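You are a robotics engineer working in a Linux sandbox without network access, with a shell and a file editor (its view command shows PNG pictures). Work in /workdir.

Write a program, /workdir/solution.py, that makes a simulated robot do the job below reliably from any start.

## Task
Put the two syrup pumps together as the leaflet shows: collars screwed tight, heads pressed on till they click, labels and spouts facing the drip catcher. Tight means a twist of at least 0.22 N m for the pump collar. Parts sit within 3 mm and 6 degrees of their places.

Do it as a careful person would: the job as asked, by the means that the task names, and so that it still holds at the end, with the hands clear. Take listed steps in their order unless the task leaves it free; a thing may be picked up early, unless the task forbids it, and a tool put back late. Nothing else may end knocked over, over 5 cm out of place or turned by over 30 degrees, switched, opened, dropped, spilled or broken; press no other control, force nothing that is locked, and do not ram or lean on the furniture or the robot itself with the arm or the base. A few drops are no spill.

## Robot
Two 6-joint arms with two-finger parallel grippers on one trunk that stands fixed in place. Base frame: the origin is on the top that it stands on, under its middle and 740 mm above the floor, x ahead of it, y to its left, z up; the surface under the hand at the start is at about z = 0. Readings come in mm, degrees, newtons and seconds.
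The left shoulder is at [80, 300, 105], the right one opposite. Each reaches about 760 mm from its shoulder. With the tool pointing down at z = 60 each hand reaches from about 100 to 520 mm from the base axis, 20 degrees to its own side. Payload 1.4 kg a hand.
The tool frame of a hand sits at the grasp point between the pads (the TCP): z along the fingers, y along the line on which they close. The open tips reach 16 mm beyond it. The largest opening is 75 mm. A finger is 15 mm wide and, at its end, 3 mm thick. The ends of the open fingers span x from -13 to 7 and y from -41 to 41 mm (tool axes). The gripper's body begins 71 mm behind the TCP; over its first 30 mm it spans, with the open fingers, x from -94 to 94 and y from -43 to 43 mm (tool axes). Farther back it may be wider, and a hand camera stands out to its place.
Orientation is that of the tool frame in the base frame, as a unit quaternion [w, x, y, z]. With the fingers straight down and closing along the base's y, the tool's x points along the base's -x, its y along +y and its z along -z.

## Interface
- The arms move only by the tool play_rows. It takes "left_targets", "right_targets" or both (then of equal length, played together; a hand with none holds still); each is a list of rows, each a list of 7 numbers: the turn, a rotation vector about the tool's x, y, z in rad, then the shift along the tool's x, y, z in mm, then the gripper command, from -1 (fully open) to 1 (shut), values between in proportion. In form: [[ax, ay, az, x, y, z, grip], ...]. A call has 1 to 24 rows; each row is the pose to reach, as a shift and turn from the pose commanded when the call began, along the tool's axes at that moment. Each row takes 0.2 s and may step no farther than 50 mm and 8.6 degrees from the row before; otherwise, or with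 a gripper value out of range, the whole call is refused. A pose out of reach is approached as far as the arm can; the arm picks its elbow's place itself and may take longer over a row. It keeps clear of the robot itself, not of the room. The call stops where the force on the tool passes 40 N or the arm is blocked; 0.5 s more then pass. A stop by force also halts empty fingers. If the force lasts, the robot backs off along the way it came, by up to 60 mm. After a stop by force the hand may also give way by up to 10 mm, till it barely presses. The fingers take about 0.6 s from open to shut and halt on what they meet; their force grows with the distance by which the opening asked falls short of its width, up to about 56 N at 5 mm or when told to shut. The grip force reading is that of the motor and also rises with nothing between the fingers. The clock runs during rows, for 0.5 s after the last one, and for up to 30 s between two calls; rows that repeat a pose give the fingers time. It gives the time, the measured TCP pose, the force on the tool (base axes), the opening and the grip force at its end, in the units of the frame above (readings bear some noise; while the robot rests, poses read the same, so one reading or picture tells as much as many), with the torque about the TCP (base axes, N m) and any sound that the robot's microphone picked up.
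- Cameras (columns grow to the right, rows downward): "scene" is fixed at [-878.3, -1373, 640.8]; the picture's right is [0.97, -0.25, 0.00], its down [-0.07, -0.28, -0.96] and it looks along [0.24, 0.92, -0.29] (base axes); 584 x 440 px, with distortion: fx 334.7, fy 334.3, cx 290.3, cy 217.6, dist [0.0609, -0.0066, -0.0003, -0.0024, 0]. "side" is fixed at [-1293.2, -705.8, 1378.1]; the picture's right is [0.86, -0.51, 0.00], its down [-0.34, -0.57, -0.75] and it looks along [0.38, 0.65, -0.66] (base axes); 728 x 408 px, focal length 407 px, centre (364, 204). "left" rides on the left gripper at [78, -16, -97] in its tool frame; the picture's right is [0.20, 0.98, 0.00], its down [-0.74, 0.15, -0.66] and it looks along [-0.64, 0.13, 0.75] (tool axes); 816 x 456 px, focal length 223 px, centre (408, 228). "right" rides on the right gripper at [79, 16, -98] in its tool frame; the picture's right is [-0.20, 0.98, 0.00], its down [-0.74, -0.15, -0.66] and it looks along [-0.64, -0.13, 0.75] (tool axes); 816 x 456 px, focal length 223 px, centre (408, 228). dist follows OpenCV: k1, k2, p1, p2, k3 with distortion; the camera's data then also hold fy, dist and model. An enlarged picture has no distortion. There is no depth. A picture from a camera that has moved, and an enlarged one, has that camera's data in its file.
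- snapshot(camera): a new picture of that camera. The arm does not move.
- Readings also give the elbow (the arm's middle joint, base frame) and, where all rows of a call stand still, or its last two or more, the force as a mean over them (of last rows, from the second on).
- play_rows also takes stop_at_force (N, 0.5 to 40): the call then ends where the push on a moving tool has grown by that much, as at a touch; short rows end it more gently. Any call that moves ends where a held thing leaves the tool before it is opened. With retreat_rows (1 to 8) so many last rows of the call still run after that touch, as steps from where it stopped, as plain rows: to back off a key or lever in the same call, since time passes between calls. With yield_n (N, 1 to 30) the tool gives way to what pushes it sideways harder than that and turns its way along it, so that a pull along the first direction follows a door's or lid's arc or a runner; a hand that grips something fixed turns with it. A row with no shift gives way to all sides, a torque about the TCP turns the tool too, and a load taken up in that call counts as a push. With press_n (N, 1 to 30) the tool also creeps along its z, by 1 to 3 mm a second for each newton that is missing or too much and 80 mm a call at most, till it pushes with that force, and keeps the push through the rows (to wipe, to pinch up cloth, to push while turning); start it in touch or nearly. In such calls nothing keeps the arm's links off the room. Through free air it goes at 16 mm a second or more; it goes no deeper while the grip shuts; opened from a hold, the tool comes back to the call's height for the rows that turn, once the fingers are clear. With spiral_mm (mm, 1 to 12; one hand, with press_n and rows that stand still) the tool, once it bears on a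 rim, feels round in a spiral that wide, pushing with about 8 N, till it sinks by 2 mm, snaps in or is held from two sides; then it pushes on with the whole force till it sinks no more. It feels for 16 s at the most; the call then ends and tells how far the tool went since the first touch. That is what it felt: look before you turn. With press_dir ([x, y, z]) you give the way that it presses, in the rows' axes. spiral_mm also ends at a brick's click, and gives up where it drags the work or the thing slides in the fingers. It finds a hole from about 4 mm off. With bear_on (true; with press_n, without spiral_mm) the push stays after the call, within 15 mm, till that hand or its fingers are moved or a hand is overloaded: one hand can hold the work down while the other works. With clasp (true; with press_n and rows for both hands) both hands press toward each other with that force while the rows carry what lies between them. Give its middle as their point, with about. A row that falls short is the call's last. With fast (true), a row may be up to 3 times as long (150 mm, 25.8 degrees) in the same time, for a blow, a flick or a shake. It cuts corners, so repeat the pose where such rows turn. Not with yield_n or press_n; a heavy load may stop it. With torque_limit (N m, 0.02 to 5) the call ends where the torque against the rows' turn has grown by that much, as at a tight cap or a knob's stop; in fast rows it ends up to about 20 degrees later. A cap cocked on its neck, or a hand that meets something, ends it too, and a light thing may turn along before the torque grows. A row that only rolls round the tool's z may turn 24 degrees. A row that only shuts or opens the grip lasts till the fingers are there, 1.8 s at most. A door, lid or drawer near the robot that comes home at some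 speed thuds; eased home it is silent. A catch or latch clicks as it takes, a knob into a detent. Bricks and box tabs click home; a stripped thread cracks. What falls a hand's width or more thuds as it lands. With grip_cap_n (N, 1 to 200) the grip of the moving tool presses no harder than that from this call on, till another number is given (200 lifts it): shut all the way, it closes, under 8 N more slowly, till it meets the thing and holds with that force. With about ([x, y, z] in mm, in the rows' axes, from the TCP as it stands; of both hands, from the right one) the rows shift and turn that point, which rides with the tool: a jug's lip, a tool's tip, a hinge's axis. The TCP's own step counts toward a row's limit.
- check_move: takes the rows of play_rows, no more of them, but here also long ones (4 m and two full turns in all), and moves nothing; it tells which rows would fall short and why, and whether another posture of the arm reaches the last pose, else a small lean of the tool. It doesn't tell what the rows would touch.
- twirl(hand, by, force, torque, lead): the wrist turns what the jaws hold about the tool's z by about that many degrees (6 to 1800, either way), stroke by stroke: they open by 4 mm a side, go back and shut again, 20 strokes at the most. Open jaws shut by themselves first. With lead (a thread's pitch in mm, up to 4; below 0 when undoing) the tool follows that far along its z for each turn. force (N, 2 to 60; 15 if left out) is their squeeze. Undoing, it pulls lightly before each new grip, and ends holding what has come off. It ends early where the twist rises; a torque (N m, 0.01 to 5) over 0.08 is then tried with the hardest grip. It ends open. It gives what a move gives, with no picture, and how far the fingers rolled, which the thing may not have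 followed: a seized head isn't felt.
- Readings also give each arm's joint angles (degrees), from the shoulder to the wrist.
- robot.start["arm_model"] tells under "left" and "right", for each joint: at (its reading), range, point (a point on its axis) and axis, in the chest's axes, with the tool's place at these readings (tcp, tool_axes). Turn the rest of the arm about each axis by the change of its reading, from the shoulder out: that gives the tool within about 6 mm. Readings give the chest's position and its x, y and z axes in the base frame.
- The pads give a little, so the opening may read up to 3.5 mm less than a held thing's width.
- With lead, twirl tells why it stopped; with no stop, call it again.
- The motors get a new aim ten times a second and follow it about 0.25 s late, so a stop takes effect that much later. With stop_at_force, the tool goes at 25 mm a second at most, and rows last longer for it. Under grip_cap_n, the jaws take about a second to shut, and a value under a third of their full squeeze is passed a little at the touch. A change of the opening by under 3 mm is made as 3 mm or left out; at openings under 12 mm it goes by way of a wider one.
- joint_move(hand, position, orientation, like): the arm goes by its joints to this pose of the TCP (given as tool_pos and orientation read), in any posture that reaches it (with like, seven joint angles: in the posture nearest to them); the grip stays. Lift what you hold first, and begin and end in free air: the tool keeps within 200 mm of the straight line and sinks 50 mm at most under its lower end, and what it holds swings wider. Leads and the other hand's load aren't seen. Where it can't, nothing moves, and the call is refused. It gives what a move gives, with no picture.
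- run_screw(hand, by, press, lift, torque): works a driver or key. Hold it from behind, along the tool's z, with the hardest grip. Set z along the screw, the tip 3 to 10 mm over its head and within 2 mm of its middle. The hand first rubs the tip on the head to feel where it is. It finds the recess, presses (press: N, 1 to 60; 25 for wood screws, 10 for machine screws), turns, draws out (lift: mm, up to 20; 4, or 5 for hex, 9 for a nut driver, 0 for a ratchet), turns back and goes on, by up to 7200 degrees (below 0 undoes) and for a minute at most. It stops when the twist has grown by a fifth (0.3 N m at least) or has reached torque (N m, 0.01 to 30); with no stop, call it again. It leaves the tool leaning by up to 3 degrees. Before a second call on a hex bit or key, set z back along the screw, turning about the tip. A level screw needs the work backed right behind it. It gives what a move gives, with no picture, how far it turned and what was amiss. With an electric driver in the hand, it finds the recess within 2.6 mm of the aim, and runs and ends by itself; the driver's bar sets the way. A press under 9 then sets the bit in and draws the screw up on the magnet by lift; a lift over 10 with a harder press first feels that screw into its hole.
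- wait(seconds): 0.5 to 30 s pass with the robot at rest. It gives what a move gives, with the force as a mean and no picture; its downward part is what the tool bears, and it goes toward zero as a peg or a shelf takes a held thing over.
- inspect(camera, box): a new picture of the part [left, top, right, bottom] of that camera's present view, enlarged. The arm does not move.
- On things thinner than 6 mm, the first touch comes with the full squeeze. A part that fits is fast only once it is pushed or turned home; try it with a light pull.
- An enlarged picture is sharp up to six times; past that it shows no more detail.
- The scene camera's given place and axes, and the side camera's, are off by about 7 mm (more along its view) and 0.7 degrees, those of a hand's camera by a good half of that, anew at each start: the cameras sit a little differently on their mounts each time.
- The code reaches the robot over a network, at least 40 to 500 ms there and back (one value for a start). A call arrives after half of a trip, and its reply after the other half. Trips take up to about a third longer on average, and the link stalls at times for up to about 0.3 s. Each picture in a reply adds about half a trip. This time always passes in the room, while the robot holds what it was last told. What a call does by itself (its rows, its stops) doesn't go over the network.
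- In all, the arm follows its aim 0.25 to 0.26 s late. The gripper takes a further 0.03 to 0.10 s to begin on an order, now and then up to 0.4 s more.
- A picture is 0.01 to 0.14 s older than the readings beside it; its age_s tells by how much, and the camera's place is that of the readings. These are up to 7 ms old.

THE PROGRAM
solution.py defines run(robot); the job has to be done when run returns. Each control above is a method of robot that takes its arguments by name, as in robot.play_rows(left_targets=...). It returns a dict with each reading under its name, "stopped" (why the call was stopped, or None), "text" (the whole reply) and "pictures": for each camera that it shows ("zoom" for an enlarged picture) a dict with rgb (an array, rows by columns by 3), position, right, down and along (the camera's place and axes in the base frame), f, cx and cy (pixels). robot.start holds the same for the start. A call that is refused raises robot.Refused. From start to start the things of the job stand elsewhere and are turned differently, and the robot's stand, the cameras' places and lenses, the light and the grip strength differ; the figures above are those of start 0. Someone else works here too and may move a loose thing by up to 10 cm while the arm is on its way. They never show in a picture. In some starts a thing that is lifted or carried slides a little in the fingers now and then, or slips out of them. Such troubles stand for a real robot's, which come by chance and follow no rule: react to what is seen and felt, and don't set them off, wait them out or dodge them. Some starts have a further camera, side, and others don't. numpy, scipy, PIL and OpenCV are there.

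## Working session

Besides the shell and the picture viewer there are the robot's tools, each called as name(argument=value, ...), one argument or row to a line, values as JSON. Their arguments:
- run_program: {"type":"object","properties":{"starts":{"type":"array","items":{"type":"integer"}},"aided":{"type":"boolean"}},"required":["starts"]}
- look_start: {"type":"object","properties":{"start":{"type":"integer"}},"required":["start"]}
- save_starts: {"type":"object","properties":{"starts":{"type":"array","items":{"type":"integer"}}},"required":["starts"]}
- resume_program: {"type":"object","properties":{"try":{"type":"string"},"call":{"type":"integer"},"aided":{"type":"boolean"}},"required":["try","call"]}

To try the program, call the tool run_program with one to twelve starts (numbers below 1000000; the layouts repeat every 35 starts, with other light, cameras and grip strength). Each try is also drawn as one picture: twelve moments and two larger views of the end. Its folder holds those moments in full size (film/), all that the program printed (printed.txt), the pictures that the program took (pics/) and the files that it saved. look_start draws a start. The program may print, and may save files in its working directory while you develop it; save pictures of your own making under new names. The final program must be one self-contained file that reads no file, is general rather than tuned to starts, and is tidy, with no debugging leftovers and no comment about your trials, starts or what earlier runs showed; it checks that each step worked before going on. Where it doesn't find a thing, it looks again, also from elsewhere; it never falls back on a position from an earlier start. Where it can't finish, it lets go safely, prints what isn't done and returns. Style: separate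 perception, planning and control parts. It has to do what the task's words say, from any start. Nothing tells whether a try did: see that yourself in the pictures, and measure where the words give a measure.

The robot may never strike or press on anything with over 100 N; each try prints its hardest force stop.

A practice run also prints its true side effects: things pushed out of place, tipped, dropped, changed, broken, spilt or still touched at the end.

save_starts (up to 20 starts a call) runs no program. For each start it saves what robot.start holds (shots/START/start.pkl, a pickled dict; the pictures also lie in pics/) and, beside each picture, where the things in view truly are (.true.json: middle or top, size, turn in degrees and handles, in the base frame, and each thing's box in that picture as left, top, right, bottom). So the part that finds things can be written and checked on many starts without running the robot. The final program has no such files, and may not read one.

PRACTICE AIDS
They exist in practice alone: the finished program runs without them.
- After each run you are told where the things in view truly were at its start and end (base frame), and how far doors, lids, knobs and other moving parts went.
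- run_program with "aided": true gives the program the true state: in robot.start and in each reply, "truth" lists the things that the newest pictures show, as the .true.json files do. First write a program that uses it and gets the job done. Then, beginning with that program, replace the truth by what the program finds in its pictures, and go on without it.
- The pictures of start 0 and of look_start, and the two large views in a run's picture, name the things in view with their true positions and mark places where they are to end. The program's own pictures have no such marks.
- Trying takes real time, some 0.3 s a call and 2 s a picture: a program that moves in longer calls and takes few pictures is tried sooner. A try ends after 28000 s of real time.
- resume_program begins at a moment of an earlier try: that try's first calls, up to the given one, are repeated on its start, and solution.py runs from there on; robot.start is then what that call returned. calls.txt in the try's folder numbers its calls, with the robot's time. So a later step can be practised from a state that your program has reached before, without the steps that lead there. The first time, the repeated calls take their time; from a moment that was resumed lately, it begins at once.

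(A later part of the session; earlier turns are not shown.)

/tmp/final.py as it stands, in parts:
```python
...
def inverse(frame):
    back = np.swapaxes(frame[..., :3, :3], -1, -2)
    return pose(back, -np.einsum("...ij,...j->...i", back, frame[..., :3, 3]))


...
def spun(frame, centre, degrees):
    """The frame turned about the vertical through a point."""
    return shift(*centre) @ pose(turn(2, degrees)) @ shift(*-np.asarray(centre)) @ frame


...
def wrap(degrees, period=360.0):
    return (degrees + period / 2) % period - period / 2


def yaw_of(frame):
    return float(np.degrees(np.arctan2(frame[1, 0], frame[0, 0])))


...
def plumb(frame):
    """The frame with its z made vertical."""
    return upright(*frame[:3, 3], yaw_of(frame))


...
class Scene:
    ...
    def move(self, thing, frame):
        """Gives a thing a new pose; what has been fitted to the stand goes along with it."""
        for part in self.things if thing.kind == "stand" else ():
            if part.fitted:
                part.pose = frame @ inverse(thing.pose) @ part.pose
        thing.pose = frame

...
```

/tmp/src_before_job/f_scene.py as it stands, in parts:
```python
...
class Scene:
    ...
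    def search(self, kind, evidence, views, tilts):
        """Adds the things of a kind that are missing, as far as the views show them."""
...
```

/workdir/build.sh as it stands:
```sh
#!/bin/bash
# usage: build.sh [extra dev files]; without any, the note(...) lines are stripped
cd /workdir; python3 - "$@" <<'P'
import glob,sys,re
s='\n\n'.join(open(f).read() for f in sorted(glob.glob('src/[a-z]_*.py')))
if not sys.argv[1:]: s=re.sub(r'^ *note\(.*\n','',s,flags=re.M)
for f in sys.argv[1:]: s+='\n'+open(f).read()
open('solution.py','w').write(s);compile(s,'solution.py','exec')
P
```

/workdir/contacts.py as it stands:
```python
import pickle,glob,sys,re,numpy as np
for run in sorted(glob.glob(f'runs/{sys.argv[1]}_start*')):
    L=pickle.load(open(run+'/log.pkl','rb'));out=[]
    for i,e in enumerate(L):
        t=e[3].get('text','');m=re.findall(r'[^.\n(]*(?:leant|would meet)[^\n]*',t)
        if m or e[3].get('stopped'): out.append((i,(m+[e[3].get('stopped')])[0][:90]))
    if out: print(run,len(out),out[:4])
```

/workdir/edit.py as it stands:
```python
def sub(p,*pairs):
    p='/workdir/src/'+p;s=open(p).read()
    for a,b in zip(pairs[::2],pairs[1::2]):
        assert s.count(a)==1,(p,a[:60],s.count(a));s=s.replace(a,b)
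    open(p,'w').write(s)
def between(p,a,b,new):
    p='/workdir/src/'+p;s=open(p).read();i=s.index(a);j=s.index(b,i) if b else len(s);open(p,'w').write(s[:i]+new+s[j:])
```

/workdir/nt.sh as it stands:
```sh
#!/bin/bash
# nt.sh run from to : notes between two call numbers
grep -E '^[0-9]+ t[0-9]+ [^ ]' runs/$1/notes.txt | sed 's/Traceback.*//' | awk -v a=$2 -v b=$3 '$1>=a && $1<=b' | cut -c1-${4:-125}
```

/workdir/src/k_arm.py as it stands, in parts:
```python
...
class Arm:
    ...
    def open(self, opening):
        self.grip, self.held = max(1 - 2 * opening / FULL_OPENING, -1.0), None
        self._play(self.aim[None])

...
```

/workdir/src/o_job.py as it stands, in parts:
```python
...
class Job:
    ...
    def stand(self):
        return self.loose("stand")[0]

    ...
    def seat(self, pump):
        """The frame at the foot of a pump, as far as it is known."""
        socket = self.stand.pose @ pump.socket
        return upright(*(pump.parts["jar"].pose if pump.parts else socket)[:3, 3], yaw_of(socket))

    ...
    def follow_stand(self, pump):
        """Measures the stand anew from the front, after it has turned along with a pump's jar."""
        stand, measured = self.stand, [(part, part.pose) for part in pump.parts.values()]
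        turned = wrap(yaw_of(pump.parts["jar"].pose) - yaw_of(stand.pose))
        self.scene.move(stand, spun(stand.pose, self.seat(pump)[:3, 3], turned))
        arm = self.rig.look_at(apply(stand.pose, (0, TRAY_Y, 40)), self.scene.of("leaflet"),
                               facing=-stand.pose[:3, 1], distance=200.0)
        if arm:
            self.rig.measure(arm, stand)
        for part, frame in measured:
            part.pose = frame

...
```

resume_program(
  try="027_start107",
  call=838,
)

```text
start 107: the program ran to its end; ended at 1778 s after 395 calls; force stops 0; side effects: none; picture: runs/034_start107/film.png
truly, at the start (base frame, mm): syrup stand middle [380.0, -29.0, 24.0], turned -87.0 degrees; drip catcher middle [112.0, -49.0, 9.0], turned -87.0 degrees; brown sugar jar middle [407.0, 130.0, 67.0], turned 164.0 degrees; pump barrel middle [278.0, 212.0, 14.0], turned -61.0 degrees; pump spring middle [216.0, 98.0, 15.0], turned -7.0 degrees; pump plunger middle [320.0, 198.0, 46.0], turned -92.0 degrees; honey jar middle [503.0, -178.0, 67.0], turned -176.0 degrees; pump barrel middle [208.0, -223.0, 14.0], turned -95.0 degrees; pump spring middle [339.0, -199.0, 15.0], turned 175.0 degrees; pump plunger middle [262.0, -271.0, 46.0], turned -84.0 degrees; pump collar middle [434.0, 325.0, 16.0], turned -74.0 degrees; pump head middle [271.0, 31.0, 14.0], turned 167.0 degrees; pump collar middle [626.0, -171.0, 16.0], turned 7.0 degrees; pump head middle [423.0, -320.0, 14.0], turned 70.0 degrees; parts drainer middle [321.0, 226.0, 24.0], turned -92.0 degrees; parts drainer middle [264.0, -299.0, 24.0], turned -84.0 degrees
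truly, at the end (base frame, mm): syrup stand middle [380.0, -22.0, 24.0], turned -95.0 degrees; drip catcher middle [349.0, -19.0, 17.0], turned -95.0 degrees; brown sugar jar middle [413.0, 21.0, 75.0], turned -96.0 degrees; pump barrel middle [412.0, 22.0, 90.0], turned 93.0 degrees; pump plunger middle [412.0, 21.0, 159.0], turned -82.0 degrees; honey jar middle [406.0, -70.0, 75.0], turned -96.0 degrees; pump barrel middle [406.0, -70.0, 90.0], turned 47.0 degrees; pump plunger middle [406.0, -70.0, 159.0], turned -151.0 degrees; pump collar middle [406.0, -70.0, 146.0], turned -1.0 degrees; pump head middle [390.0, 23.0, 198.0], turned -95.0 degrees; pump collar middle [413.0, 21.0, 146.0], turned -178.0 degrees; pump head middle [383.0, -68.0, 198.0], turned -95.0 degrees; short divider middle [245.0, -550.0, 24.0], turned -90.0 degrees; short divider middle [209.0, -550.0, 24.0], turned -90.0 degrees; long divider middle [281.0, -550.0, 24.0], turned -90.0 degrees; divider stand middle [245.0, -550.0, 9.0], turned -90.0 degrees
Both pumps are assembled.
```

```bash
cd /workdir && d=$(ls -d runs/034_*); grep " turn " $d/notes.txt | awk '{print $NF}' | tr '\n' ' '; echo; grep -A6 -B3 "tight at" $d/notes.txt | cut -c1-120; grep "head \[" $d/notes.txt | tail -2
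```

```text
-0.04 -0.03 -0.03 -0.01 -0.01 0.06 0.01 0.04 0.07 -0.03 -0.02 -0.01 0.03 -0.01 -0.01 0.02 0.03 0.01 0.01 0.00 0.04 0.03 0.03 -0.03 0.04 -0.01 0.01 -0.01 -0.04 0.00 0.00 -0.02 0.02 0.03 0.01 -0.01 0.00 0.03 -0.01 -0.01 0.00 0.00 -0.01 -0.01 0.02 0.03 -0.05 0.00 -0.03 0.00 0.00 0.00 0.03 0.01 0.01 -0.01 0.00 0.01 0.00 0.04 -0.01 0.01 0.01 0.00 0.03 0.00 0.06 0.02 0.01 0.01 -0.02 -0.03 -0.04 -0.02 -0.01 -0.01 -0.01 0.03 0.05 -0.01 -0.03 0.01 -0.01 -0.06 -0.06 -0.01 -0.04 -0.01 -0.02 -0.01 0.00 0.03 -0.01 -0.01 0.03 0.04 -0.01 0.04 0.00 0.01 0.01 0.05 0.05 0.04 0.12 0.21 0.38 0.42 0.55 0.69 0.78 0.74 0.77 0.80 0.77 0.57 0.67 
1074 t1550 #24 measure collar s0.81 n170 d[-0.2 -0.2 -0.  -7.7  6.4  0.5] at [389.7 -70.9 131.3]
1075 t1550 #25 measure honey jar s0.37 n86 d[-0.2 -0.1 -1.9 -1.1  3.5 -2.5] at [397.  -73.9   4.3]
1075 t1550 #26 measure honey jar s0.61 n89 d[-0.1  0.  -7.8 -7.3  5.6  0.7] at [390.6 -71.8   7.5]
1075 t1550 tight at 123.8 jar -8.4
1077 t1554 #27 measure stand s0.64 n173 d[ 0.   0.   0.8 -8.6  5.5 -0. ] at [363.5 -23.3  -0.4]
1077 t1554 CHECKPOINT 13
1077 t1554 STEP 14 fit the head of the brown jar
1077 t1554 move head left tilt 40 final True
1081 t1567 #28 measure head s0.78 n190 d[ 0.1 -0.  -0.1  1.  -0.1  0.3] at [251.9   9.8   0.2]
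1088 t1576 #29 measure head s0.78 n187 d[ 0.1 -0.1  0.  -0.2  0.1  0.2] at [251.7   9.9   0.4]
1231 t1773 head [  1.   -0.9  -0.8   0.    0.  176.9]
1232 t1773 head [ -1.4  -1.4  -0.3   0.    0.  177.5]
```

```bash
cd /workdir && export OMP_NUM_THREADS=1 && python3 - <<'P'
from edit import *
sub('o_job.py','''        turned = wrap(yaw_of(pump.parts["jar"].pose) - yaw_of(stand.pose))
        self.scene.move(stand, spun(stand.pose, self.seat(pump)[:3, 3], turned))
''','''        self.scene.move(stand, plumb(pump.parts["jar"].pose) @ inverse(pump.socket))
''')
P
./build.sh devlog.py && python3 mock.py 008_start0 2>&1 | tail -3
```

```text
Both pumps are assembled.
008_start0 sim 1423 s, 560 calls, cpu 53 s
```

run_program(
  starts=[117,118,119,120,121,122,123,124,140,150],
)

```text
start 117: the program ran to its end; ended at 2033 s after 1270 calls; force stops 0; side effects: none; picture: runs/035_start117/film.png
truly, at the start (base frame, mm): syrup stand middle [370.0, 101.0, 24.0], turned -91.0 degrees; drip catcher middle [182.0, 93.0, 9.0], turned -17.0 degrees; brown sugar jar middle [322.0, 333.0, 67.0], turned -141.0 degrees; pump barrel middle [368.0, 484.0, 11.0], turned 75.0 degrees; honey jar middle [113.0, -51.0, 67.0], turned -162.0 degrees; pump barrel middle [439.0, -143.0, 11.0], turned 5.0 degrees; pump plunger middle [242.0, -60.0, 46.0], turned -91.0 degrees; pump collar middle [364.0, 407.0, 16.0], turned -94.0 degrees; pump head middle [378.0, 230.0, 14.0], turned 81.0 degrees; pump collar middle [550.0, -269.0, 16.0], turned 48.0 degrees; pump head middle [117.0, -163.0, 14.0], turned 117.0 degrees; leaflet middle [551.0, 237.0, 133.0], turned -90.0 degrees; rice box cover middle [363.0, -450.0, 18.0], turned -90.0 degrees; parts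 drainer middle [213.0, 299.0, 24.0], turned -92.0 degrees; long divider middle [231.0, -450.0, 24.0], turned -90.0 degrees; short divider middle [195.0, -450.0, 24.0], turned -90.0 degrees
truly, at the end (base frame, mm): syrup stand middle [370.0, 101.0, 24.0], turned -91.0 degrees; drip catcher middle [336.0, 161.0, 23.0], turned -87.0 degrees; brown sugar jar middle [401.0, 146.0, 75.0], turned -93.0 degrees; pump barrel middle [400.0, 54.0, 90.0], turned 58.0 degrees; pump plunger middle [401.0, 147.0, 159.0], turned -102.0 degrees; honey jar middle [399.0, 54.0, 75.0], turned -92.0 degrees; pump barrel middle [401.0, 147.0, 90.0], turned 130.0 degrees; pump plunger middle [400.0, 54.0, 159.0], turned -133.0 degrees; pump collar middle [401.0, 146.0, 146.0], turned -8.0 degrees; pump head middle [379.0, 148.0, 198.0], turned -91.0 degrees; pump collar middle [399.0, 54.0, 146.0], turned -85.0 degrees; pump head middle [378.0, 55.0, 198.0], turned -91.0 degrees; long divider middle [231.0, -450.0, 24.0], turned -90.0 degrees; short divider middle [195.0, -450.0, 24.0], turned -90.0 degrees; short divider middle [159.0, -450.0, 24.0], turned -90.0 degrees
Setback: the catcher doesn't drop into its tray.
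Setback: the head isn't where it was.
Both pumps are assembled.

start 118: the program ran to its end; ended at 1778 s after 1307 calls; force stops 0; side effects: none; picture: runs/035_start118/film.png
truly, at the start (base frame, mm): syrup stand middle [416.0, 0.0, 24.0], turned -90.0 degrees; drip catcher middle [250.0, 5.0, 9.0], turned -105.0 degrees; brown sugar jar middle [417.0, 343.0, 67.0], turned -171.0 degrees; pump barrel middle [350.0, 195.0, 15.0], turned -133.0 degrees; pump spring middle [351.0, 116.0, 15.0], turned 133.0 degrees; pump plunger middle [295.0, 202.0, 46.0], turned -90.0 degrees; honey jar middle [468.0, -199.0, 67.0], turned -9.0 degrees; pump barrel middle [517.0, -339.0, 17.0], turned 22.0 degrees; pump spring middle [374.0, -159.0, 15.0], turned 102.0 degrees; pump collar middle [73.0, 139.0, 16.0], turned 172.0 degrees; pump head middle [190.0, 163.0, 14.0], turned -104.0 degrees; pump collar middle [387.0, -300.0, 16.0], turned 109.0 degrees; pump head middle [267.0, -385.0, 22.0], turned 61.0 degrees; parts drainer middle [295.0, 230.0, 24.0], turned -90.0 degrees; parts drainer middle [263.0, -275.0, 24.0], turned -79.0 degrees; leaflet middle [608.0, 151.0, 133.0], turned -90.0 degrees
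truly, at the end (base frame, mm): syrup stand middle [416.0, 0.0, 24.0], turned -90.0 degrees; drip catcher middle [384.0, 0.0, 17.0], turned -90.0 degrees; brown sugar jar middle [446.0, 46.0, 75.0], turned -91.0 degrees; pump barrel middle [446.0, 46.0, 90.0], turned 80.0 degrees; pump spring middle [445.0, 46.0, 107.0], turned 77.0 degrees; pump plunger middle [446.0, 45.0, 159.0], turned -101.0 degrees; honey jar middle [446.0, -46.0, 75.0], turned -91.0 degrees; pump barrel middle [445.0, -45.0, 90.0], turned 68.0 degrees; pump plunger middle [445.0, -45.0, 159.0], turned -37.0 degrees; pump collar middle [446.0, -46.0, 146.0], turned -167.0 degrees; pump head middle [423.0, 45.0, 198.0], turned -89.0 degrees; pump collar middle [446.0, 46.0, 146.0], turned 64.0 degrees; pump head middle [423.0, -46.0, 198.0], turned -89.0 degrees; short divider middle [209.0, -550.0, 24.0], turned -90.0 degrees; short divider middle [245.0, -550.0, 24.0], turned -90.0 degrees; long divider middle [281.0, -550.0, 24.0], turned -90.0 degrees
Setback: the catcher isn't where it was.
Both pumps are assembled.

start 119: the program ran to its end; ended at 1702 s after 1201 calls; force stops 0; side effects: none; picture: runs/035_start119/film.png
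truly, at the start (base frame, mm): syrup stand middle [403.0, 154.0, 24.0], turned -98.0 degrees; drip catcher middle [266.0, 165.0, 9.0], turned -87.0 degrees; brown sugar jar middle [172.0, 374.0, 67.0], turned 78.0 degrees; pump barrel middle [260.0, 446.0, 20.0], turned -135.0 degrees; pump spring middle [411.0, 345.0, 15.0], turned 71.0 degrees; pump plunger middle [295.0, 352.0, 46.0], turned -90.0 degrees; honey jar middle [426.0, -82.0, 67.0], turned -37.0 degrees; pump barrel middle [585.0, -134.0, 11.0], turned -153.0 degrees; pump spring middle [463.0, -13.0, 15.0], turned -94.0 degrees; pump collar middle [428.0, 420.0, 16.0], turned -16.0 degrees; pump head middle [174.0, 81.0, 14.0], turned 1.0 degrees; pump collar middle [109.0, -147.0, 16.0], turned 78.0 degrees; pump head middle [179.0, -10.0, 14.0], turned -12.0 degrees; rice box cover middle [413.0, -400.0, 18.0], turned -90.0 degrees; parts drainer middle [295.0, 380.0, 24.0], turned -90.0 degrees; long divider middle [281.0, -400.0, 24.0], turned -90.0 degrees
truly, at the end (base frame, mm): syrup stand middle [403.0, 154.0, 24.0], turned -98.0 degrees; drip catcher middle [372.0, 159.0, 17.0], turned 82.0 degrees; brown sugar jar middle [440.0, 195.0, 75.0], turned -100.0 degrees; pump barrel middle [440.0, 195.0, 90.0], turned 105.0 degrees; pump spring middle [440.0, 196.0, 107.0], turned -27.0 degrees; pump plunger middle [440.0, 195.0, 159.0], turned -151.0 degrees; honey jar middle [427.0, 104.0, 75.0], turned -98.0 degrees; pump barrel middle [427.0, 105.0, 90.0], turned 132.0 degrees; pump spring middle [427.0, 105.0, 107.0], turned -114.0 degrees; pump plunger middle [426.0, 105.0, 159.0], turned -79.0 degrees; pump collar middle [440.0, 195.0, 146.0], turned 168.0 degrees; pump head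 middle [418.0, 198.0, 198.0], turned -98.0 degrees; pump collar middle [427.0, 104.0, 146.0], turned -51.0 degrees; pump head middle [405.0, 108.0, 198.0], turned -99.0 degrees; short divider middle [245.0, -400.0, 24.0], turned -90.0 degrees; short divider middle [209.0, -400.0, 24.0], turned -90.0 degrees
Both pumps are assembled.

start 120: the program ran to its end; ended at 1525 s after 1157 calls; force stops 0; side effects: none; picture: runs/035_start120/film.png
truly, at the start (base frame, mm): syrup stand middle [411.0, 4.0, 24.0], turned -92.0 degrees; drip catcher middle [146.0, -89.0, 9.0], turned 71.0 degrees; brown sugar jar middle [395.0, 384.0, 67.0], turned -173.0 degrees; pump barrel middle [393.0, 222.0, 11.0], turned -107.0 degrees; pump spring middle [412.0, 130.0, 15.0], turned -178.0 degrees; pump plunger middle [216.0, 179.0, 46.0], turned -117.0 degrees; honey jar middle [578.0, -128.0, 67.0], turned -111.0 degrees; pump barrel middle [305.0, -122.0, 11.0], turned -90.0 degrees; pump spring middle [466.0, -185.0, 15.0], turned -135.0 degrees; pump plunger middle [270.0, -260.0, 46.0], turned -88.0 degrees; pump collar middle [442.0, 300.0, 16.0], turned 97.0 degrees; pump head middle [263.0, -7.0, 14.0], turned 147.0 degrees; pump collar middle [450.0, -320.0, 16.0], turned 180.0 degrees; pump head middle [416.0, -166.0, 14.0], turned -176.0 degrees; parts drainer middle [271.0, -288.0, 24.0], turned -88.0 degrees; parts drainer middle [229.0, 204.0, 24.0], turned -117.0 degrees
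truly, at the end (base frame, mm): syrup stand middle [411.0, 4.0, 24.0], turned -92.0 degrees; drip catcher middle [380.0, 6.0, 17.0], turned 88.0 degrees; brown sugar jar middle [443.0, 49.0, 75.0], turned -93.0 degrees; pump barrel middle [443.0, 48.0, 90.0], turned 7.0 degrees; pump spring middle [444.0, 49.0, 107.0], turned -142.0 degrees; pump plunger middle [443.0, 49.0, 159.0], turned 169.0 degrees; honey jar middle [440.0, -43.0, 75.0], turned -93.0 degrees; pump barrel middle [440.0, -43.0, 90.0], turned 37.0 degrees; pump spring middle [439.0, -44.0, 107.0], turned -89.0 degrees; pump plunger middle [439.0, -43.0, 159.0], turned 12.0 degrees; pump collar middle [443.0, 49.0, 146.0], turned -35.0 degrees; pump head middle [420.0, 50.0, 198.0], turned -93.0 degrees; pump collar middle [440.0, -43.0, 146.0], turned 38.0 degrees; pump head middle [417.0, -42.0, 198.0], turned -92.0 degrees; short divider middle [209.0, -550.0, 24.0], turned -90.0 degrees; short divider middle [245.0, -550.0, 24.0], turned -90.0 degrees
Both pumps are assembled.

start 121: the program ran to its end; ended at 1819 s after 1298 calls; force stops 0; side effects: none; picture: runs/035_start121/film.png
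truly, at the start (base frame, mm): syrup stand middle [416.0, 307.0, 24.0], turned -93.0 degrees; drip catcher middle [235.0, 249.0, 9.0], turned -24.0 degrees; brown sugar jar middle [140.0, 433.0, 67.0], turned 132.0 degrees; pump barrel middle [112.0, 567.0, 11.0], turned 111.0 degrees; pump plunger middle [295.0, 502.0, 46.0], turned -90.0 degrees; honey jar middle [602.0, 160.0, 67.0], turned 144.0 degrees; pump barrel middle [509.0, -11.0, 11.0], turned 135.0 degrees; pump plunger middle [269.0, 70.0, 46.0], turned -77.0 degrees; pump collar middle [425.0, 520.0, 16.0], turned 17.0 degrees; pump head middle [434.0, 622.0, 14.0], turned 173.0 degrees; pump collar middle [395.0, 139.0, 16.0], turned 169.0 degrees; pump head middle [133.0, 127.0, 14.0], turned -63.0 degrees; rice box cover middle [413.0, -250.0, 18.0], turned -90.0 degrees; long divider middle [281.0, -250.0, 24.0], turned -90.0 degrees; parts drainer middle [295.0, 530.0, 24.0], turned -90.0 degrees; short divider middle [245.0, -250.0, 24.0], turned -90.0 degrees
truly, at the end (base frame, mm): syrup stand middle [416.0, 307.0, 24.0], turned -93.0 degrees; drip catcher middle [385.0, 308.0, 17.0], turned -92.0 degrees; brown sugar jar middle [448.0, 351.0, 75.0], turned -94.0 degrees; pump barrel middle [444.0, 259.0, 90.0], turned 91.0 degrees; honey jar middle [444.0, 259.0, 75.0], turned -94.0 degrees; pump barrel middle [448.0, 351.0, 90.0], turned -127.0 degrees; pump spring middle [443.0, 258.0, 107.0], turned 127.0 degrees; pump plunger middle [444.0, 259.0, 159.0], turned -91.0 degrees; pump collar middle [448.0, 351.0, 146.0], turned -114.0 degrees; pump head middle [425.0, 352.0, 198.0], turned -93.0 degrees; pump collar middle [444.0, 259.0, 146.0], turned 51.0 degrees; pump head middle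 [421.0, 260.0, 198.0], turned -92.0 degrees
Setback: the barrel slipped out of the fingers.
Both pumps are assembled.

start 122: the program ran to its end; ended at 1565 s after 1174 calls; force stops 0; side effects: none; picture: runs/035_start122/film.png
truly, at the start (base frame, mm): syrup stand middle [400.0, 190.0, 24.0], turned 90.0 degrees; drip catcher middle [198.0, 171.0, 9.0], turned 15.0 degrees; brown sugar jar middle [419.0, 338.0, 67.0], turned -117.0 degrees; pump barrel middle [372.0, 427.0, 11.0], turned -98.0 degrees; pump spring middle [463.0, 486.0, 15.0], turned -22.0 degrees; pump plunger middle [207.0, 347.0, 46.0], turned -65.0 degrees; honey jar middle [151.0, -116.0, 67.0], turned -22.0 degrees; pump barrel middle [148.0, -6.0, 11.0], turned -134.0 degrees; pump spring middle [443.0, -150.0, 15.0], turned -23.0 degrees; pump plunger middle [277.0, -40.0, 46.0], turned -89.0 degrees; pump collar middle [316.0, 352.0, 16.0], turned -53.0 degrees; pump head middle [320.0, 517.0, 14.0], turned 88.0 degrees; pump collar middle [603.0, 28.0, 16.0], turned 110.0 degrees; pump head middle [520.0, -66.0, 14.0], turned 175.0 degrees; rice box cover middle [413.0, -350.0, 18.0], turned -90.0 degrees; long divider middle [281.0, -350.0, 24.0], turned -90.0 degrees
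truly, at the end (base frame, mm): syrup stand middle [401.0, 190.0, 24.0], turned 90.0 degrees; drip catcher middle [431.0, 190.0, 17.0], turned 90.0 degrees; brown sugar jar middle [371.0, 144.0, 75.0], turned 88.0 degrees; pump barrel middle [371.0, 235.0, 90.0], turned 139.0 degrees; pump spring middle [372.0, 235.0, 107.0], turned -98.0 degrees; pump plunger middle [371.0, 235.0, 159.0], turned -104.0 degrees; honey jar middle [371.0, 235.0, 75.0], turned 89.0 degrees; pump barrel middle [371.0, 144.0, 90.0], turned 113.0 degrees; pump plunger middle [372.0, 143.0, 159.0], turned -28.0 degrees; pump collar middle [371.0, 144.0, 146.0], turned 95.0 degrees; pump head middle [394.0, 235.0, 199.0], turned 90.0 degrees; pump collar middle [371.0, 235.0, 146.0], turned -103.0 degrees; pump head middle [394.0, 144.0, 198.0], turned 91.0 degrees; short divider middle [245.0, -350.0, 24.0], turned -90.0 degrees; short divider middle [209.0, -350.0, 24.0], turned -90.0 degrees; long divider middle [281.0, -350.0, 24.0], turned -90.0 degrees
Both pumps are assembled.

start 123: the program ran to its end; ended at 1629 s after 1234 calls; force stops 0; side effects: none; picture: runs/035_start123/film.png
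truly, at the start (base frame, mm): syrup stand middle [391.0, 107.0, 24.0], turned -97.0 degrees; drip catcher middle [218.0, 70.0, 9.0], turned 40.0 degrees; brown sugar jar middle [576.0, -17.0, 67.0], turned -158.0 degrees; pump barrel middle [418.0, 402.0, 11.0], turned 36.0 degrees; pump spring middle [281.0, 500.0, 15.0], turned -117.0 degrees; pump plunger middle [295.0, 302.0, 46.0], turned -90.0 degrees; honey jar middle [402.0, -63.0, 67.0], turned -69.0 degrees; pump barrel middle [175.0, -369.0, 19.0], turned -175.0 degrees; pump spring middle [557.0, -80.0, 15.0], turned 121.0 degrees; pump collar middle [190.0, 243.0, 16.0], turned -62.0 degrees; pump head middle [167.0, 350.0, 14.0], turned 4.0 degrees; pump collar middle [316.0, -148.0, 16.0], turned -140.0 degrees; pump head middle [292.0, -237.0, 14.0], turned 43.0 degrees; parts drainer middle [295.0, 330.0, 24.0], turned -90.0 degrees; rice box cover middle [413.0, -450.0, 18.0], turned -90.0 degrees; leaflet middle [592.0, 266.0, 133.0], turned -89.0 degrees
truly, at the end (base frame, mm): syrup stand middle [395.0, 166.0, 24.0], turned -97.0 degrees; drip catcher middle [364.0, 170.0, 17.0], turned 83.0 degrees; brown sugar jar middle [430.0, 208.0, 75.0], turned -99.0 degrees; pump barrel middle [430.0, 209.0, 90.0], turned 86.0 degrees; pump spring middle [419.0, 117.0, 107.0], turned 94.0 degrees; pump plunger middle [429.0, 209.0, 159.0], turned -82.0 degrees; honey jar middle [419.0, 117.0, 75.0], turned -99.0 degrees; pump barrel middle [419.0, 117.0, 90.0], turned 98.0 degrees; pump plunger middle [419.0, 117.0, 159.0], turned -11.0 degrees; pump collar middle [430.0, 208.0, 146.0], turned 47.0 degrees; pump head middle [407.0, 212.0, 198.0], turned -97.0 degrees; pump collar middle [419.0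, 117.0, 146.0], turned 38.0 degrees; pump head middle [397.0, 119.0, 198.0], turned -97.0 degrees; long divider middle [249.0, -475.0, 24.0], turned -91.0 degrees; short divider middle [213.0, -474.0, 24.0], turned -91.0 degrees; short divider middle [175.0, -474.0, 24.0], turned -91.0 degrees
Setback: the stand isn't where it was.
Both pumps are assembled.

start 124: the program ran to its end; ended at 1973 s after 873 calls; force stops 0; side effects: syrup barrel0 on the floor; picture: runs/035_start124/film.png
truly, at the start (base frame, mm): syrup stand middle [405.0, 106.0, 24.0], turned -94.0 degrees; drip catcher middle [107.0, 68.0, 9.0], turned 102.0 degrees; brown sugar jar middle [205.0, 378.0, 67.0], turned -157.0 degrees; pump barrel middle [286.0, 498.0, 11.0], turned 142.0 degrees; pump spring middle [404.0, 280.0, 15.0], turned -121.0 degrees; pump plunger middle [295.0, 302.0, 46.0], turned -90.0 degrees; honey jar middle [377.0, -77.0, 67.0], turned 2.0 degrees; pump barrel middle [590.0, -56.0, 11.0], turned 179.0 degrees; pump spring middle [357.0, -221.0, 15.0], turned 111.0 degrees; pump collar middle [448.0, 423.0, 16.0], turned -47.0 degrees; pump head middle [192.0, 187.0, 14.0], turned 25.0 degrees; pump collar middle [275.0, 59.0, 16.0], turned 48.0 degrees; pump head middle [288.0, 147.0, 14.0], turned 171.0 degrees; parts drainer middle [295.0, 330.0, 24.0], turned -90.0 degrees; rice box cover middle [413.0, -450.0, 18.0], turned -90.0 degrees; leaflet middle [604.0, 280.0, 133.0], turned -90.0 degrees
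truly, at the end (base frame, mm): syrup stand middle [405.0, 106.0, 24.0], turned -94.0 degrees; drip catcher middle [375.0, 108.0, 17.0], turned 86.0 degrees; brown sugar jar middle [438.0, 150.0, 75.0], turned -94.0 degrees; pump barrel middle [253.0, 673.0, -673.0], turned -139.0 degrees; pump spring middle [404.0, 280.0, 15.0], turned -121.0 degrees; pump plunger middle [295.0, 302.0, 46.0], turned -90.0 degrees; honey jar middle [432.0, 58.0, 75.0], turned -93.0 degrees; pump barrel middle [438.0, 150.0, 91.0], turned 137.0 degrees; pump collar middle [448.0, 423.0, 16.0], turned -47.0 degrees; pump head middle [192.0, 187.0, 14.0], turned 25.0 degrees; pump collar middle [275.0, 59.0, 16.0], turned 48.0 degrees; pump head middle [288.0, 147.0, 14.0], turned 171.0 degrees; short divider middle [209.0, -450.0, 24.0], turned -90.0 degrees; short divider middle [245.0, -450.0, 24.0], turned -90.0 degrees
Setback: the barrel slipped out of the fingers.
Setback: no barrel can be found.
Setback: no barrel can be found.
Setback: no barrel can be found.
Setback: no barrel can be found.
Setback: no barrel can be found.
Setback: no barrel can be found.
Setback: no barrel can be found.
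Setback: the barrel isn't where it was.
Not done: fit the barrel of the honey jar; fit the spring of the brown jar; fit the spring of the honey jar; fit the plunger of the brown jar; fit the plunger of the honey jar; fit the collar of the brown jar; tighten the collar of the brown jar; fit the collar of the honey jar; tighten the collar of the honey jar; fit the head of the brown jar; fit the head of the honey jar; set the head of the brown jar right; set the head of the honey jar right; take the hands clear.

start 140: the program ran to its end; ended at 2214 s after 1218 calls; force stops 0; side effects: none; picture: runs/035_start140/film.png
truly, at the start (base frame, mm): syrup stand middle [319.0, 16.0, 24.0], turned -95.0 degrees; drip catcher middle [195.0, 30.0, 9.0], turned -90.0 degrees; brown sugar jar middle [358.0, 180.0, 67.0], turned 85.0 degrees; pump barrel middle [145.0, 167.0, 11.0], turned -90.0 degrees; pump spring middle [339.0, 267.0, 15.0], turned 7.0 degrees; honey jar middle [545.0, -31.0, 67.0], turned -38.0 degrees; pump barrel middle [187.0, -313.0, 11.0], turned 109.0 degrees; pump plunger middle [290.0, -187.0, 46.0], turned -83.0 degrees; pump collar middle [30.0, 138.0, 16.0], turned 128.0 degrees; pump head middle [270.0, 194.0, 14.0], turned -111.0 degrees; pump collar middle [127.0, 34.0, 16.0], turned -169.0 degrees; pump head middle [404.0, -179.0, 14.0], turned 84.0 degrees; leaflet middle [532.0, 250.0, 133.0], turned -89.0 degrees; parts drainer middle [294.0, -215.0, 24.0], turned -83.0 degrees; parts drainer middle [235.0, 313.0, 24.0], turned -84.0 degrees; rice box cover middle [363.0, -500.0, 18.0], turned -90.0 degrees
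truly, at the end (base frame, mm): syrup stand middle [319.0, 16.0, 24.0], turned -95.0 degrees; drip catcher middle [288.0, 18.0, 17.0], turned -95.0 degrees; brown sugar jar middle [353.0, 59.0, 75.0], turned -96.0 degrees; pump barrel middle [353.0, 59.0, 90.0], turned 139.0 degrees; pump spring middle [352.0, 59.0, 107.0], turned -25.0 degrees; pump plunger middle [344.0, -32.0, 160.0], turned 179.0 degrees; honey jar middle [345.0, -32.0, 75.0], turned -96.0 degrees; pump barrel middle [344.0, -32.0, 90.0], turned 81.0 degrees; pump plunger middle [353.0, 59.0, 159.0], turned -70.0 degrees; pump collar middle [345.0, -32.0, 146.0], turned -114.0 degrees; pump head middle [331.0, 61.0, 198.0], turned -96.0 degrees; pump collar middle [353.0, 59.0, 146.0], turned 92.0 degrees; pump head middle [321.0, -30.0, 198.0], turned -95.0 degrees; long divider middle [231.0, -500.0, 24.0], turned -90.0 degrees; short divider middle [195.0, -500.0, 24.0], turned -90.0 degrees; short divider middle [159.0, -500.0, 24.0], turned -90.0 degrees
Both pumps are assembled.

start 150: the program ran to its end; ended at 1800 s after 1220 calls; force stops 0; side effects: none; picture: runs/035_start150/film.png
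truly, at the start (base frame, mm): syrup stand middle [368.0, 78.0, 24.0], turned -87.0 degrees; drip catcher middle [134.0, 101.0, 9.0], turned 34.0 degrees; brown sugar jar middle [459.0, 264.0, 67.0], turned -101.0 degrees; pump barrel middle [340.0, 317.0, 15.0], turned -82.0 degrees; pump plunger middle [284.0, 279.0, 46.0], turned -88.0 degrees; honey jar middle [397.0, -90.0, 67.0], turned 12.0 degrees; pump barrel middle [452.0, -223.0, 11.0], turned -28.0 degrees; pump spring middle [459.0, -95.0, 15.0], turned -30.0 degrees; pump collar middle [341.0, 461.0, 16.0], turned -162.0 degrees; pump head middle [122.0, 404.0, 14.0], turned 162.0 degrees; pump collar middle [588.0, -116.0, 16.0], turned 105.0 degrees; pump head middle [136.0, -58.0, 14.0], turned -131.0 degrees; parts drainer middle [282.0, 307.0, 24.0], turned -88.0 degrees; rice box cover middle [413.0, -450.0, 18.0], turned -90.0 degrees; parts drainer middle [281.0, -187.0, 24.0], turned -91.0 degrees; leaflet middle [606.0, 300.0, 133.0], turned -91.0 degrees
truly, at the end (base frame, mm): syrup stand middle [368.0, 78.0, 24.0], turned -87.0 degrees; drip catcher middle [337.0, 77.0, 17.0], turned 93.0 degrees; brown sugar jar middle [395.0, 126.0, 75.0], turned -88.0 degrees; pump barrel middle [395.0, 126.0, 90.0], turned 27.0 degrees; pump plunger middle [396.0, 126.0, 159.0], turned -154.0 degrees; honey jar middle [401.0, 34.0, 75.0], turned -88.0 degrees; pump barrel middle [401.0, 34.0, 90.0], turned -174.0 degrees; pump spring middle [395.0, 127.0, 107.0], turned -3.0 degrees; pump plunger middle [400.0, 34.0, 159.0], turned -51.0 degrees; pump collar middle [395.0, 126.0, 146.0], turned -86.0 degrees; pump head middle [378.0, 33.0, 199.0], turned -88.0 degrees; pump collar middle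 [401.0, 34.0, 146.0], turned -83.0 degrees; pump head middle [373.0, 126.0, 198.0], turned -88.0 degrees; short divider middle [209.0, -450.0, 24.0], turned -90.0 degrees; short divider middle [245.0, -450.0, 24.0], turned -90.0 degrees; long divider middle [281.0, -450.0, 24.0], turned -90.0 degrees
Setback: the collar isn't where it was.
Both pumps are assembled.
```

```bash
cd /workdir && export OMP_NUM_THREADS=1 && python3 contacts.py 035 | cut -c1-220; grep -h SOUND runs/035_*/notes.txt | sed 's/.*SOUND//' | sort | uniq -c; cat > tw.py <<'P'
import glob,re,sys
for d in sorted(glob.glob(f'runs/{sys.argv[1]}_*')):
    runs=[[]];ends=[]
    for l in open(d+'/notes.txt'):
        m=re.search(r' turn .* T (\S+) rise (\S+)',l)
        if m: runs[-1].append(float(m[2]));T=m[1]
        if 'tight at' in l: runs.append([]);ends.append(l.split('tight at')[1].strip()+' T'+T)
    print(d[-3:],*['| %d max %.2f %s %s'%(len(r),max(r[:-9] or [0]),' '.join('%.2f'%x for x in r[-6:]),e) for r,e in zip(runs,ends)])
P
python3 tw.py 035
```

```text
runs/035_start121 1 [(303, 'stopped in row 5 (left hand): the held thing left the tool; the commanded pose is now the ')]
runs/035_start124 1 [(346, 'stopped in row 7 (left hand): the held thing left the tool; the commanded pose is now the ')]
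     18  heard: snap
      1  heard: thud
117 | 102 max 0.07 0.02 0.00 0.04 0.15 0.38 0.51 123.1 jar -1.5 T0.58 | 114 max 0.08 0.02 0.10 0.16 0.39 0.44 0.53 123.3 jar -2.0 T0.60
118 | 118 max 0.06 -0.03 0.01 0.10 0.30 0.43 0.53 123.1 jar -2.3 T0.61 | 117 max 0.11 -0.02 0.10 0.23 0.36 0.47 0.54 123.6 jar -2.0 T0.62
119 | 100 max 0.07 0.03 0.03 0.07 0.27 0.38 0.47 123.2 jar -0.7 T0.54 | 117 max 0.08 0.23 0.22 0.28 0.25 0.42 0.48 123.7 jar -0.1 T0.56
120 | 112 max 0.07 0.05 0.10 0.25 0.33 0.42 0.49 123.2 jar -1.1 T0.59 | 113 max 0.08 0.07 0.06 0.42 0.38 0.46 0.59 123.2 jar -0.8 T0.67
121 | 104 max 0.07 0.00 0.05 0.20 0.34 0.46 0.56 123.3 jar -1.3 T0.66 | 114 max 0.09 0.00 0.04 0.15 0.34 0.49 0.52 123.1 jar -1.3 T0.61
122 | 120 max 0.07 -0.02 0.07 0.11 0.34 0.39 0.54 123.2 jar -1.5 T0.63 | 104 max 0.06 0.01 0.05 0.12 0.29 0.38 0.51 123.3 jar -1.2 T0.59
123 | 101 max 0.07 -0.03 -0.01 0.09 0.19 0.38 0.47 123.2 jar -1.2 T0.57 | 123 max 0.08 0.00 0.06 0.20 0.29 0.39 0.46 123.2 jar -1.7 T0.55
124
140 | 106 max 0.06 0.04 -0.02 0.05 0.19 0.38 0.51 122.8 jar -0.5 T0.59 | 109 max 0.10 0.03 -0.01 0.10 0.29 0.41 0.44 122.9 jar -0.9 T0.51
150 | 103 max 0.07 0.08 0.26 0.23 0.11 0.43 0.44 123.1 jar -1.2 T0.51 | 120 max 0.07 0.31 0.42 0.37 0.32 0.30 0.30 123.1 jar -0.4 T0.38
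```

```bash
cd /workdir && export OMP_NUM_THREADS=1 && n=$(grep -m1 "CHECKPOINT 1$" runs/035_start117/notes.txt | cut -d' ' -f1); ./nt.sh 035_start117 41 $n 125; grep "found catcher\|found stand" runs/035_start117/notes.txt; sed -n 1,12p show.py
```

```text
43 t126 #0 measure catcher s0.48 n191 d[-0.1 -0.2  0.  -1.1 -3.7 -0.4] at [182.7  86.9  -0.4]
43 t126 #1 measure catcher s0.37 n191 d[-0.4 -1.5 -0.1  4.3 -5.5  0.2] at [188.3  85.1   0.2]
46 t130 #2 measure catcher s0.42 n192 d[-0.1 -0.3 -0.1  0.  -0.1  0. ] at [182.8  86.7  -0.4]
46 t130 #3 measure catcher s0.42 n192 d[-0.4 -0.9 -0.2  0.3 -0.2  0.4] at [183.1  86.6  -0. ]
50 t137 gripped 53.6 of 53.2 miss 2.1
52 t139 #4 held catcher s0.46 n177 d[-0.3  0.3 -0.8  0.4 -0.1  0.1] at [182.3  89.3  19.3]
52 t139 #5 held catcher s0.45 n177 d[-0.6  0.2 -0.9  0.4 -0.   0.2] at [182.4  89.4  19.2]
52 t139 #6 held catcher s0.43 n179 d[-0.9  1.3 -0.8  0.7 -0.2  3.1] at [182.4  89.3  16.3]
52 t139 #7 held catcher s0.34 n227 d[ -1.5 -10.4  -0.9   1.    0.4  15. ] at [186.1  89.1   4.7]
52 t139 #8 held catcher s0.41 n225 d[ 2.9 -8.2 -1.2  1.2 -3.6 24.5] at [185.9  84.6  -4.8]
52 t139 #9 held catcher s0.39 n221 d[ 2.6 10.3 -0.8  8.9 -3.6 30. ] at [177.2  87.4 -11.6]
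52 t139 #10 held catcher s0.46 n176 d[-1.   0.2 -0.8  0.4  0.1  0.2] at [182.4  89.5  19.2]
54 t144 #11 held catcher s0.40 n178 d[ 0.1 -0.5  0.2 -0.3 -0.1 -0.3] at [320.2  97.8  38. ]
54 t144 #12 held catcher s0.38 n176 d[-0.2  0.3  0.  -0.1  0.   0.4] at [320.4  98.   37.3]
54 t144 #13 held catcher s0.38 n174 d[-1.  -0.1  0.4 -0.3  0.3  1.6] at [320.8  97.5  36.2]
54 t144 #14 held catcher s0.32 n242 d[-0.5 -9.7 -0.1  0.6  0.3 15.1] at [320.7  94.6  22.8]
54 t144 #15 held catcher s0.42 n243 d[ 0.4  7.9  0.1  7.2 -0.8 22.4] at [319.8 102.3  14.4]
54 t144 #16 held catcher s0.41 n188 d[ 1.1  4.3  0.3  5.  -1.4 34.7] at [319.   97.4   2.6]
54 t144 #17 held catcher s0.49 n173 d[ 2.9 23.5  1.1  7.5 -0.1 -2.5] at [320.2 109.3  39.5]
55 t144 #18 measure stand s0.67 n128 d[ 0.   0.1  0.3 -1.3  0.4 -0.4] at [371.8  98.8  -0.4]
61 t153 #19 held catcher s0.50 n178 d[-0.8  4.7 -0.1  1.6  0.1 -0.5] at [320.8 102.2  34.1]
61 t153 #20 held catcher s0.51 n178 d[-1.8  4.7  0.5  1.7  0.2 -0.1] at [321.  102.   33.7]
61 t153 #21 held catcher s0.51 n171 d[-1.8  1.8 -0.   4.4 -0.6  4.2] at [320.5 101.4  28.6]
61 t153 #22 held catcher s0.41 n225 d[-1.9 -1.2 -1.2  6.6 -1.7 13.9] at [319.7  97.4  19.3]
61 t153 #23 held catcher s0.45 n210 d[-2.4 -9.8 -0.5  6.4 -1.3 26.2] at [320.7  89.    9.5]
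61 t153 #24 held catcher s0.45 n221 d[-1.6  1.1  0.1 14.5 -1.7 29.3] at [320.5  95.5   2.1]
61 t153 #25 held catcher s0.54 n178 d[-0.9 -4.  -0.9 -4.  -0.1 -0. ] at [320.4  96.   36.9]
62 t153 #26 measure stand s0.76 n107 d[-0.1  0.1 -0.1  0.2 -0.1 -0. ] at [371.9  98.7  -0.4]
76 t175 catcher at 0.0 -19.1 top 31.3 yaw -180.0
79 t179 #27 measure stand s0.64 n170 d[-0.  -0.1  0.3  0.6 -0.   0.4] at [372.6  98.6  -0.1]
103 t218 #28 measure stand s0.64 n158 d[-0.2 -0.1 -0.3 -0.2 -0.1 -0.3] at [372.5  98.5  -0.3]
104 t218 #29 measure catcher s0.43 n232 d[ 1.2 -0.6  1.2 -4.6 -0.5 -2.7] at [336.2  98.7   5. ]
104 t218 #30 measure catcher s0.50 n292 d[ 0.3 -5.2  0.7 -7.8  6.7  2.7] at [333.7 105.8  10.4]
104 t218 catcher at -6.5 -7.9 top 30.1 yaw 0.7
107 t222 #31 measure stand s0.70 n176 d[-0.1  0.  -0.  -0.1 -0.4  0.3] at [372.3  98.   -0.1]
126 t254 #32 measure stand s0.71 n169 d[-0.1 -0.1 -0.   0.6  0.5 -0.4] at [372.9  98.5  -0.4]
127 t254 #33 measure catcher s0.44 n252 d[ 1.2 -0.9  0.4 -4.9  0.5 -1.5] at [336.4  99.8   5.9]
127 t254 #34 measure catcher s0.53 n289 d[ 3.7 -1.5  0.6 -8.1  0.4  1.1] at [333.3 100.1   8.6]
127 t254 catcher at -0.2 -8.1 top 31.4 yaw 0.6
130 t257 #35 measure stand s0.66 n197 d[ 0.2  0.1  0.1 -0.4 -0.3  0.4] at [372.5  98.3   0. ]
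149 t289 #36 measure stand s0.65 n195 d[-0.1 -0.1 -0.1  0.  -0.1 -0.7] at [372.5  98.2  -0.7]
150 t289 #37 measure catcher s0.48 n217 d[ 0.2 -2.2  3.4 -1.4  2.1 -0.9] at [339.7 100.9   6.3]
150 t289 #38 measure catcher s0.43 n239 d[ 1.8 -1.8  1.4 -4.6  2.6  1.6] at [336.4 101.7   8.8]
150 t289 SETBACK the catcher doesn't drop into its tray
150 t289 STEP 1 put the drip catcher in its tray
150 t289 catcher at -2.1 -1.5 top 24.7 yaw 3.4
150 t289 CHECKPOINT 1
150 t289 STEP 2 fit the brown jar
150 t289 move brown jar left tilt 20 final True
40 t89 found stand s1.27 lean 0 at [373.   98.4  23.7]
40 t89 found catcher s1.27 lean 1 at [183.8  90.5   8.8]
# show.py run item...   item: #fit or picture number ; options w= c=
exec(open('dev.py').read())
run=sys.argv[1];o=dict(w=560,c=3);ims=[];F=None
for a in sys.argv[2:]:
    if '=' in a: o[a[0]]=int(a[2:]);continue
    r=run
    if ':' in a: r,a=a.split(':');F=None
    if a[0]=='f': F=F or load_fits(r);im=fit_image(F[int(a[1:])])
    else: im=cv2.convertScaleAbs(cv2.imread(sorted(glob.glob(f'runs/{r}/im{int(a):04d}*.png'))[-1]),alpha=1.5)
    cv2.putText(im,a,(8,30),0,1,(0,0,255),2);ims.append(im)
    if r!=run: F=None
sheet(ims,o['c'],o['w'])
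```

```bash
cd /workdir && export OMP_NUM_THREADS=1 && python3 show.py 035_start117 f0 f2 f4 f25 f30 f37 w=520 c=3; python3 - <<'P'
import glob,re,collections,numpy as np
S=collections.defaultdict(list)
for f in glob.glob('runs/027_*/notes.txt')+glob.glob('runs/035_*/notes.txt'):
    best={}
    for l in open(f):
        m=re.match(r'(\d+) t\d+ #\d+ (\w+) ([a-z ]+) s(\S+) n(\d+)',l)
        if m and m[2]!='overturned':
            k=(m[1],m[2],m[3].split()[-1]);best[k]=max(best.get(k,0),float(m[4]))
    for k,v in best.items(): S[k[1:]].append((v,f[14:17]+':'+k[0]))
for k,v in sorted(S.items()):
    v.sort();print(k,len(v),np.percentile([x[0] for x in v],[5,25,50]).round(2),v[:5] if k[1]!='catcher' else v[:16])
P
```

```text
('held', 'barrel') 159 [0.65 0.7  0.75] [(0.57, '107:242'), (0.6, '107:250'), (0.61, '118:344'), (0.62, '121:460'), (0.63, '118:339')]
('held', 'catcher') 70 [0.61 0.66 0.68] [(0.46, '117:52'), (0.49, '117:54'), (0.54, '117:61'), (0.61, '111:56'), (0.62, '106:66'), (0.62, '108:57'), (0.63, '106:58'), (0.63, '119:59'), (0.63, '123:54'), (0.64, '119:50'), (0.64, '120:50'), (0.64, '123:64'), (0.65, '111:58'), (0.65, '111:66'), (0.65, '118:70'), (0.65, '119:52')]
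('held', 'collar') 130 [0.79 0.82 0.84] [(0.77, '106:919'), (0.77, '113:885'), (0.77, '150:880'), (0.78, '111:601'), (0.78, '111:610')]
('held', 'head') 170 [0.75 0.78 0.81] [(0.7, '107:1159'), (0.72, '106:1256'), (0.72, '106:1266'), (0.73, '107:1096'), (0.73, '107:1183')]
('held', 'jar') 170 [0.67 0.73 0.77] [(0.59, '121:145'), (0.62, '114:180'), (0.64, '107:126'), (0.65, '114:183'), (0.65, '121:148')]
('held', 'plunger') 137 [0.7  0.75 0.77] [(0.67, '118:666'), (0.68, '109:512'), (0.68, '111:495'), (0.68, '118:671'), (0.69, '109:504')]
('held', 'spring') 126 [0.68 0.71 0.74] [(0.66, '150:512'), (0.67, '150:504'), (0.68, '105:518'), (0.68, '106:526'), (0.68, '111:399')]
('measure', 'barrel') 516 [0.38 0.76 0.8 ] [(0, '112:621'), (0, '112:629'), (0, '124:439'), (0.23, '124:515'), (0.25, '124:692')]
('measure', 'catcher') 77 [0.48 0.69 0.74] [(0.03, '118:46'), (0.19, '116:46'), (0.42, '117:46'), (0.48, '117:150'), (0.48, '117:43'), (0.5, '117:104'), (0.53, '117:127'), (0.61, '150:98'), (0.63, '108:106'), (0.63, '118:124'), (0.63, '120:99'), (0.66, '105:105'), (0.66, '106:110'), (0.66, '123:148'), (0.67, '113:96'), (0.68, '108:51')]
('measure', 'collar') 538 [0.76 0.81 0.83] [(0.18, '110:625'), (0.3, '112:842'), (0.33, '150:633'), (0.65, '109:802'), (0.66, '109:723')]
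('measure', 'head') 238 [0.76 0.81 0.83] [(0.18, '117:1092'), (0.71, '108:1112'), (0.72, '108:1115'), (0.72, '117:1111'), (0.75, '111:1131')]
('measure', 'jar') 704 [0.   0.61 0.67] [(0, '105:291'), (0, '105:299'), (0, '105:363'), (0, '105:367'), (0, '106:329')]
('measure', 'plunger') 296 [0.6  0.67 0.74] [(0, '112:622'), (0, '112:630'), (0.5, '118:699'), (0.51, '123:1117'), (0.51, '123:1124')]
('measure', 'spring') 84 [0.61 0.65 0.67] [(0.59, '106:517'), (0.6, '106:514'), (0.6, '108:420'), (0.61, '108:417'), (0.61, '120:401')]
('measure', 'stand') 211 [0.   0.64 0.7 ] [(0, '111:181'), (0, '111:183'), (0, '111:186'), (0, '111:195'), (0, '111:197')]
```

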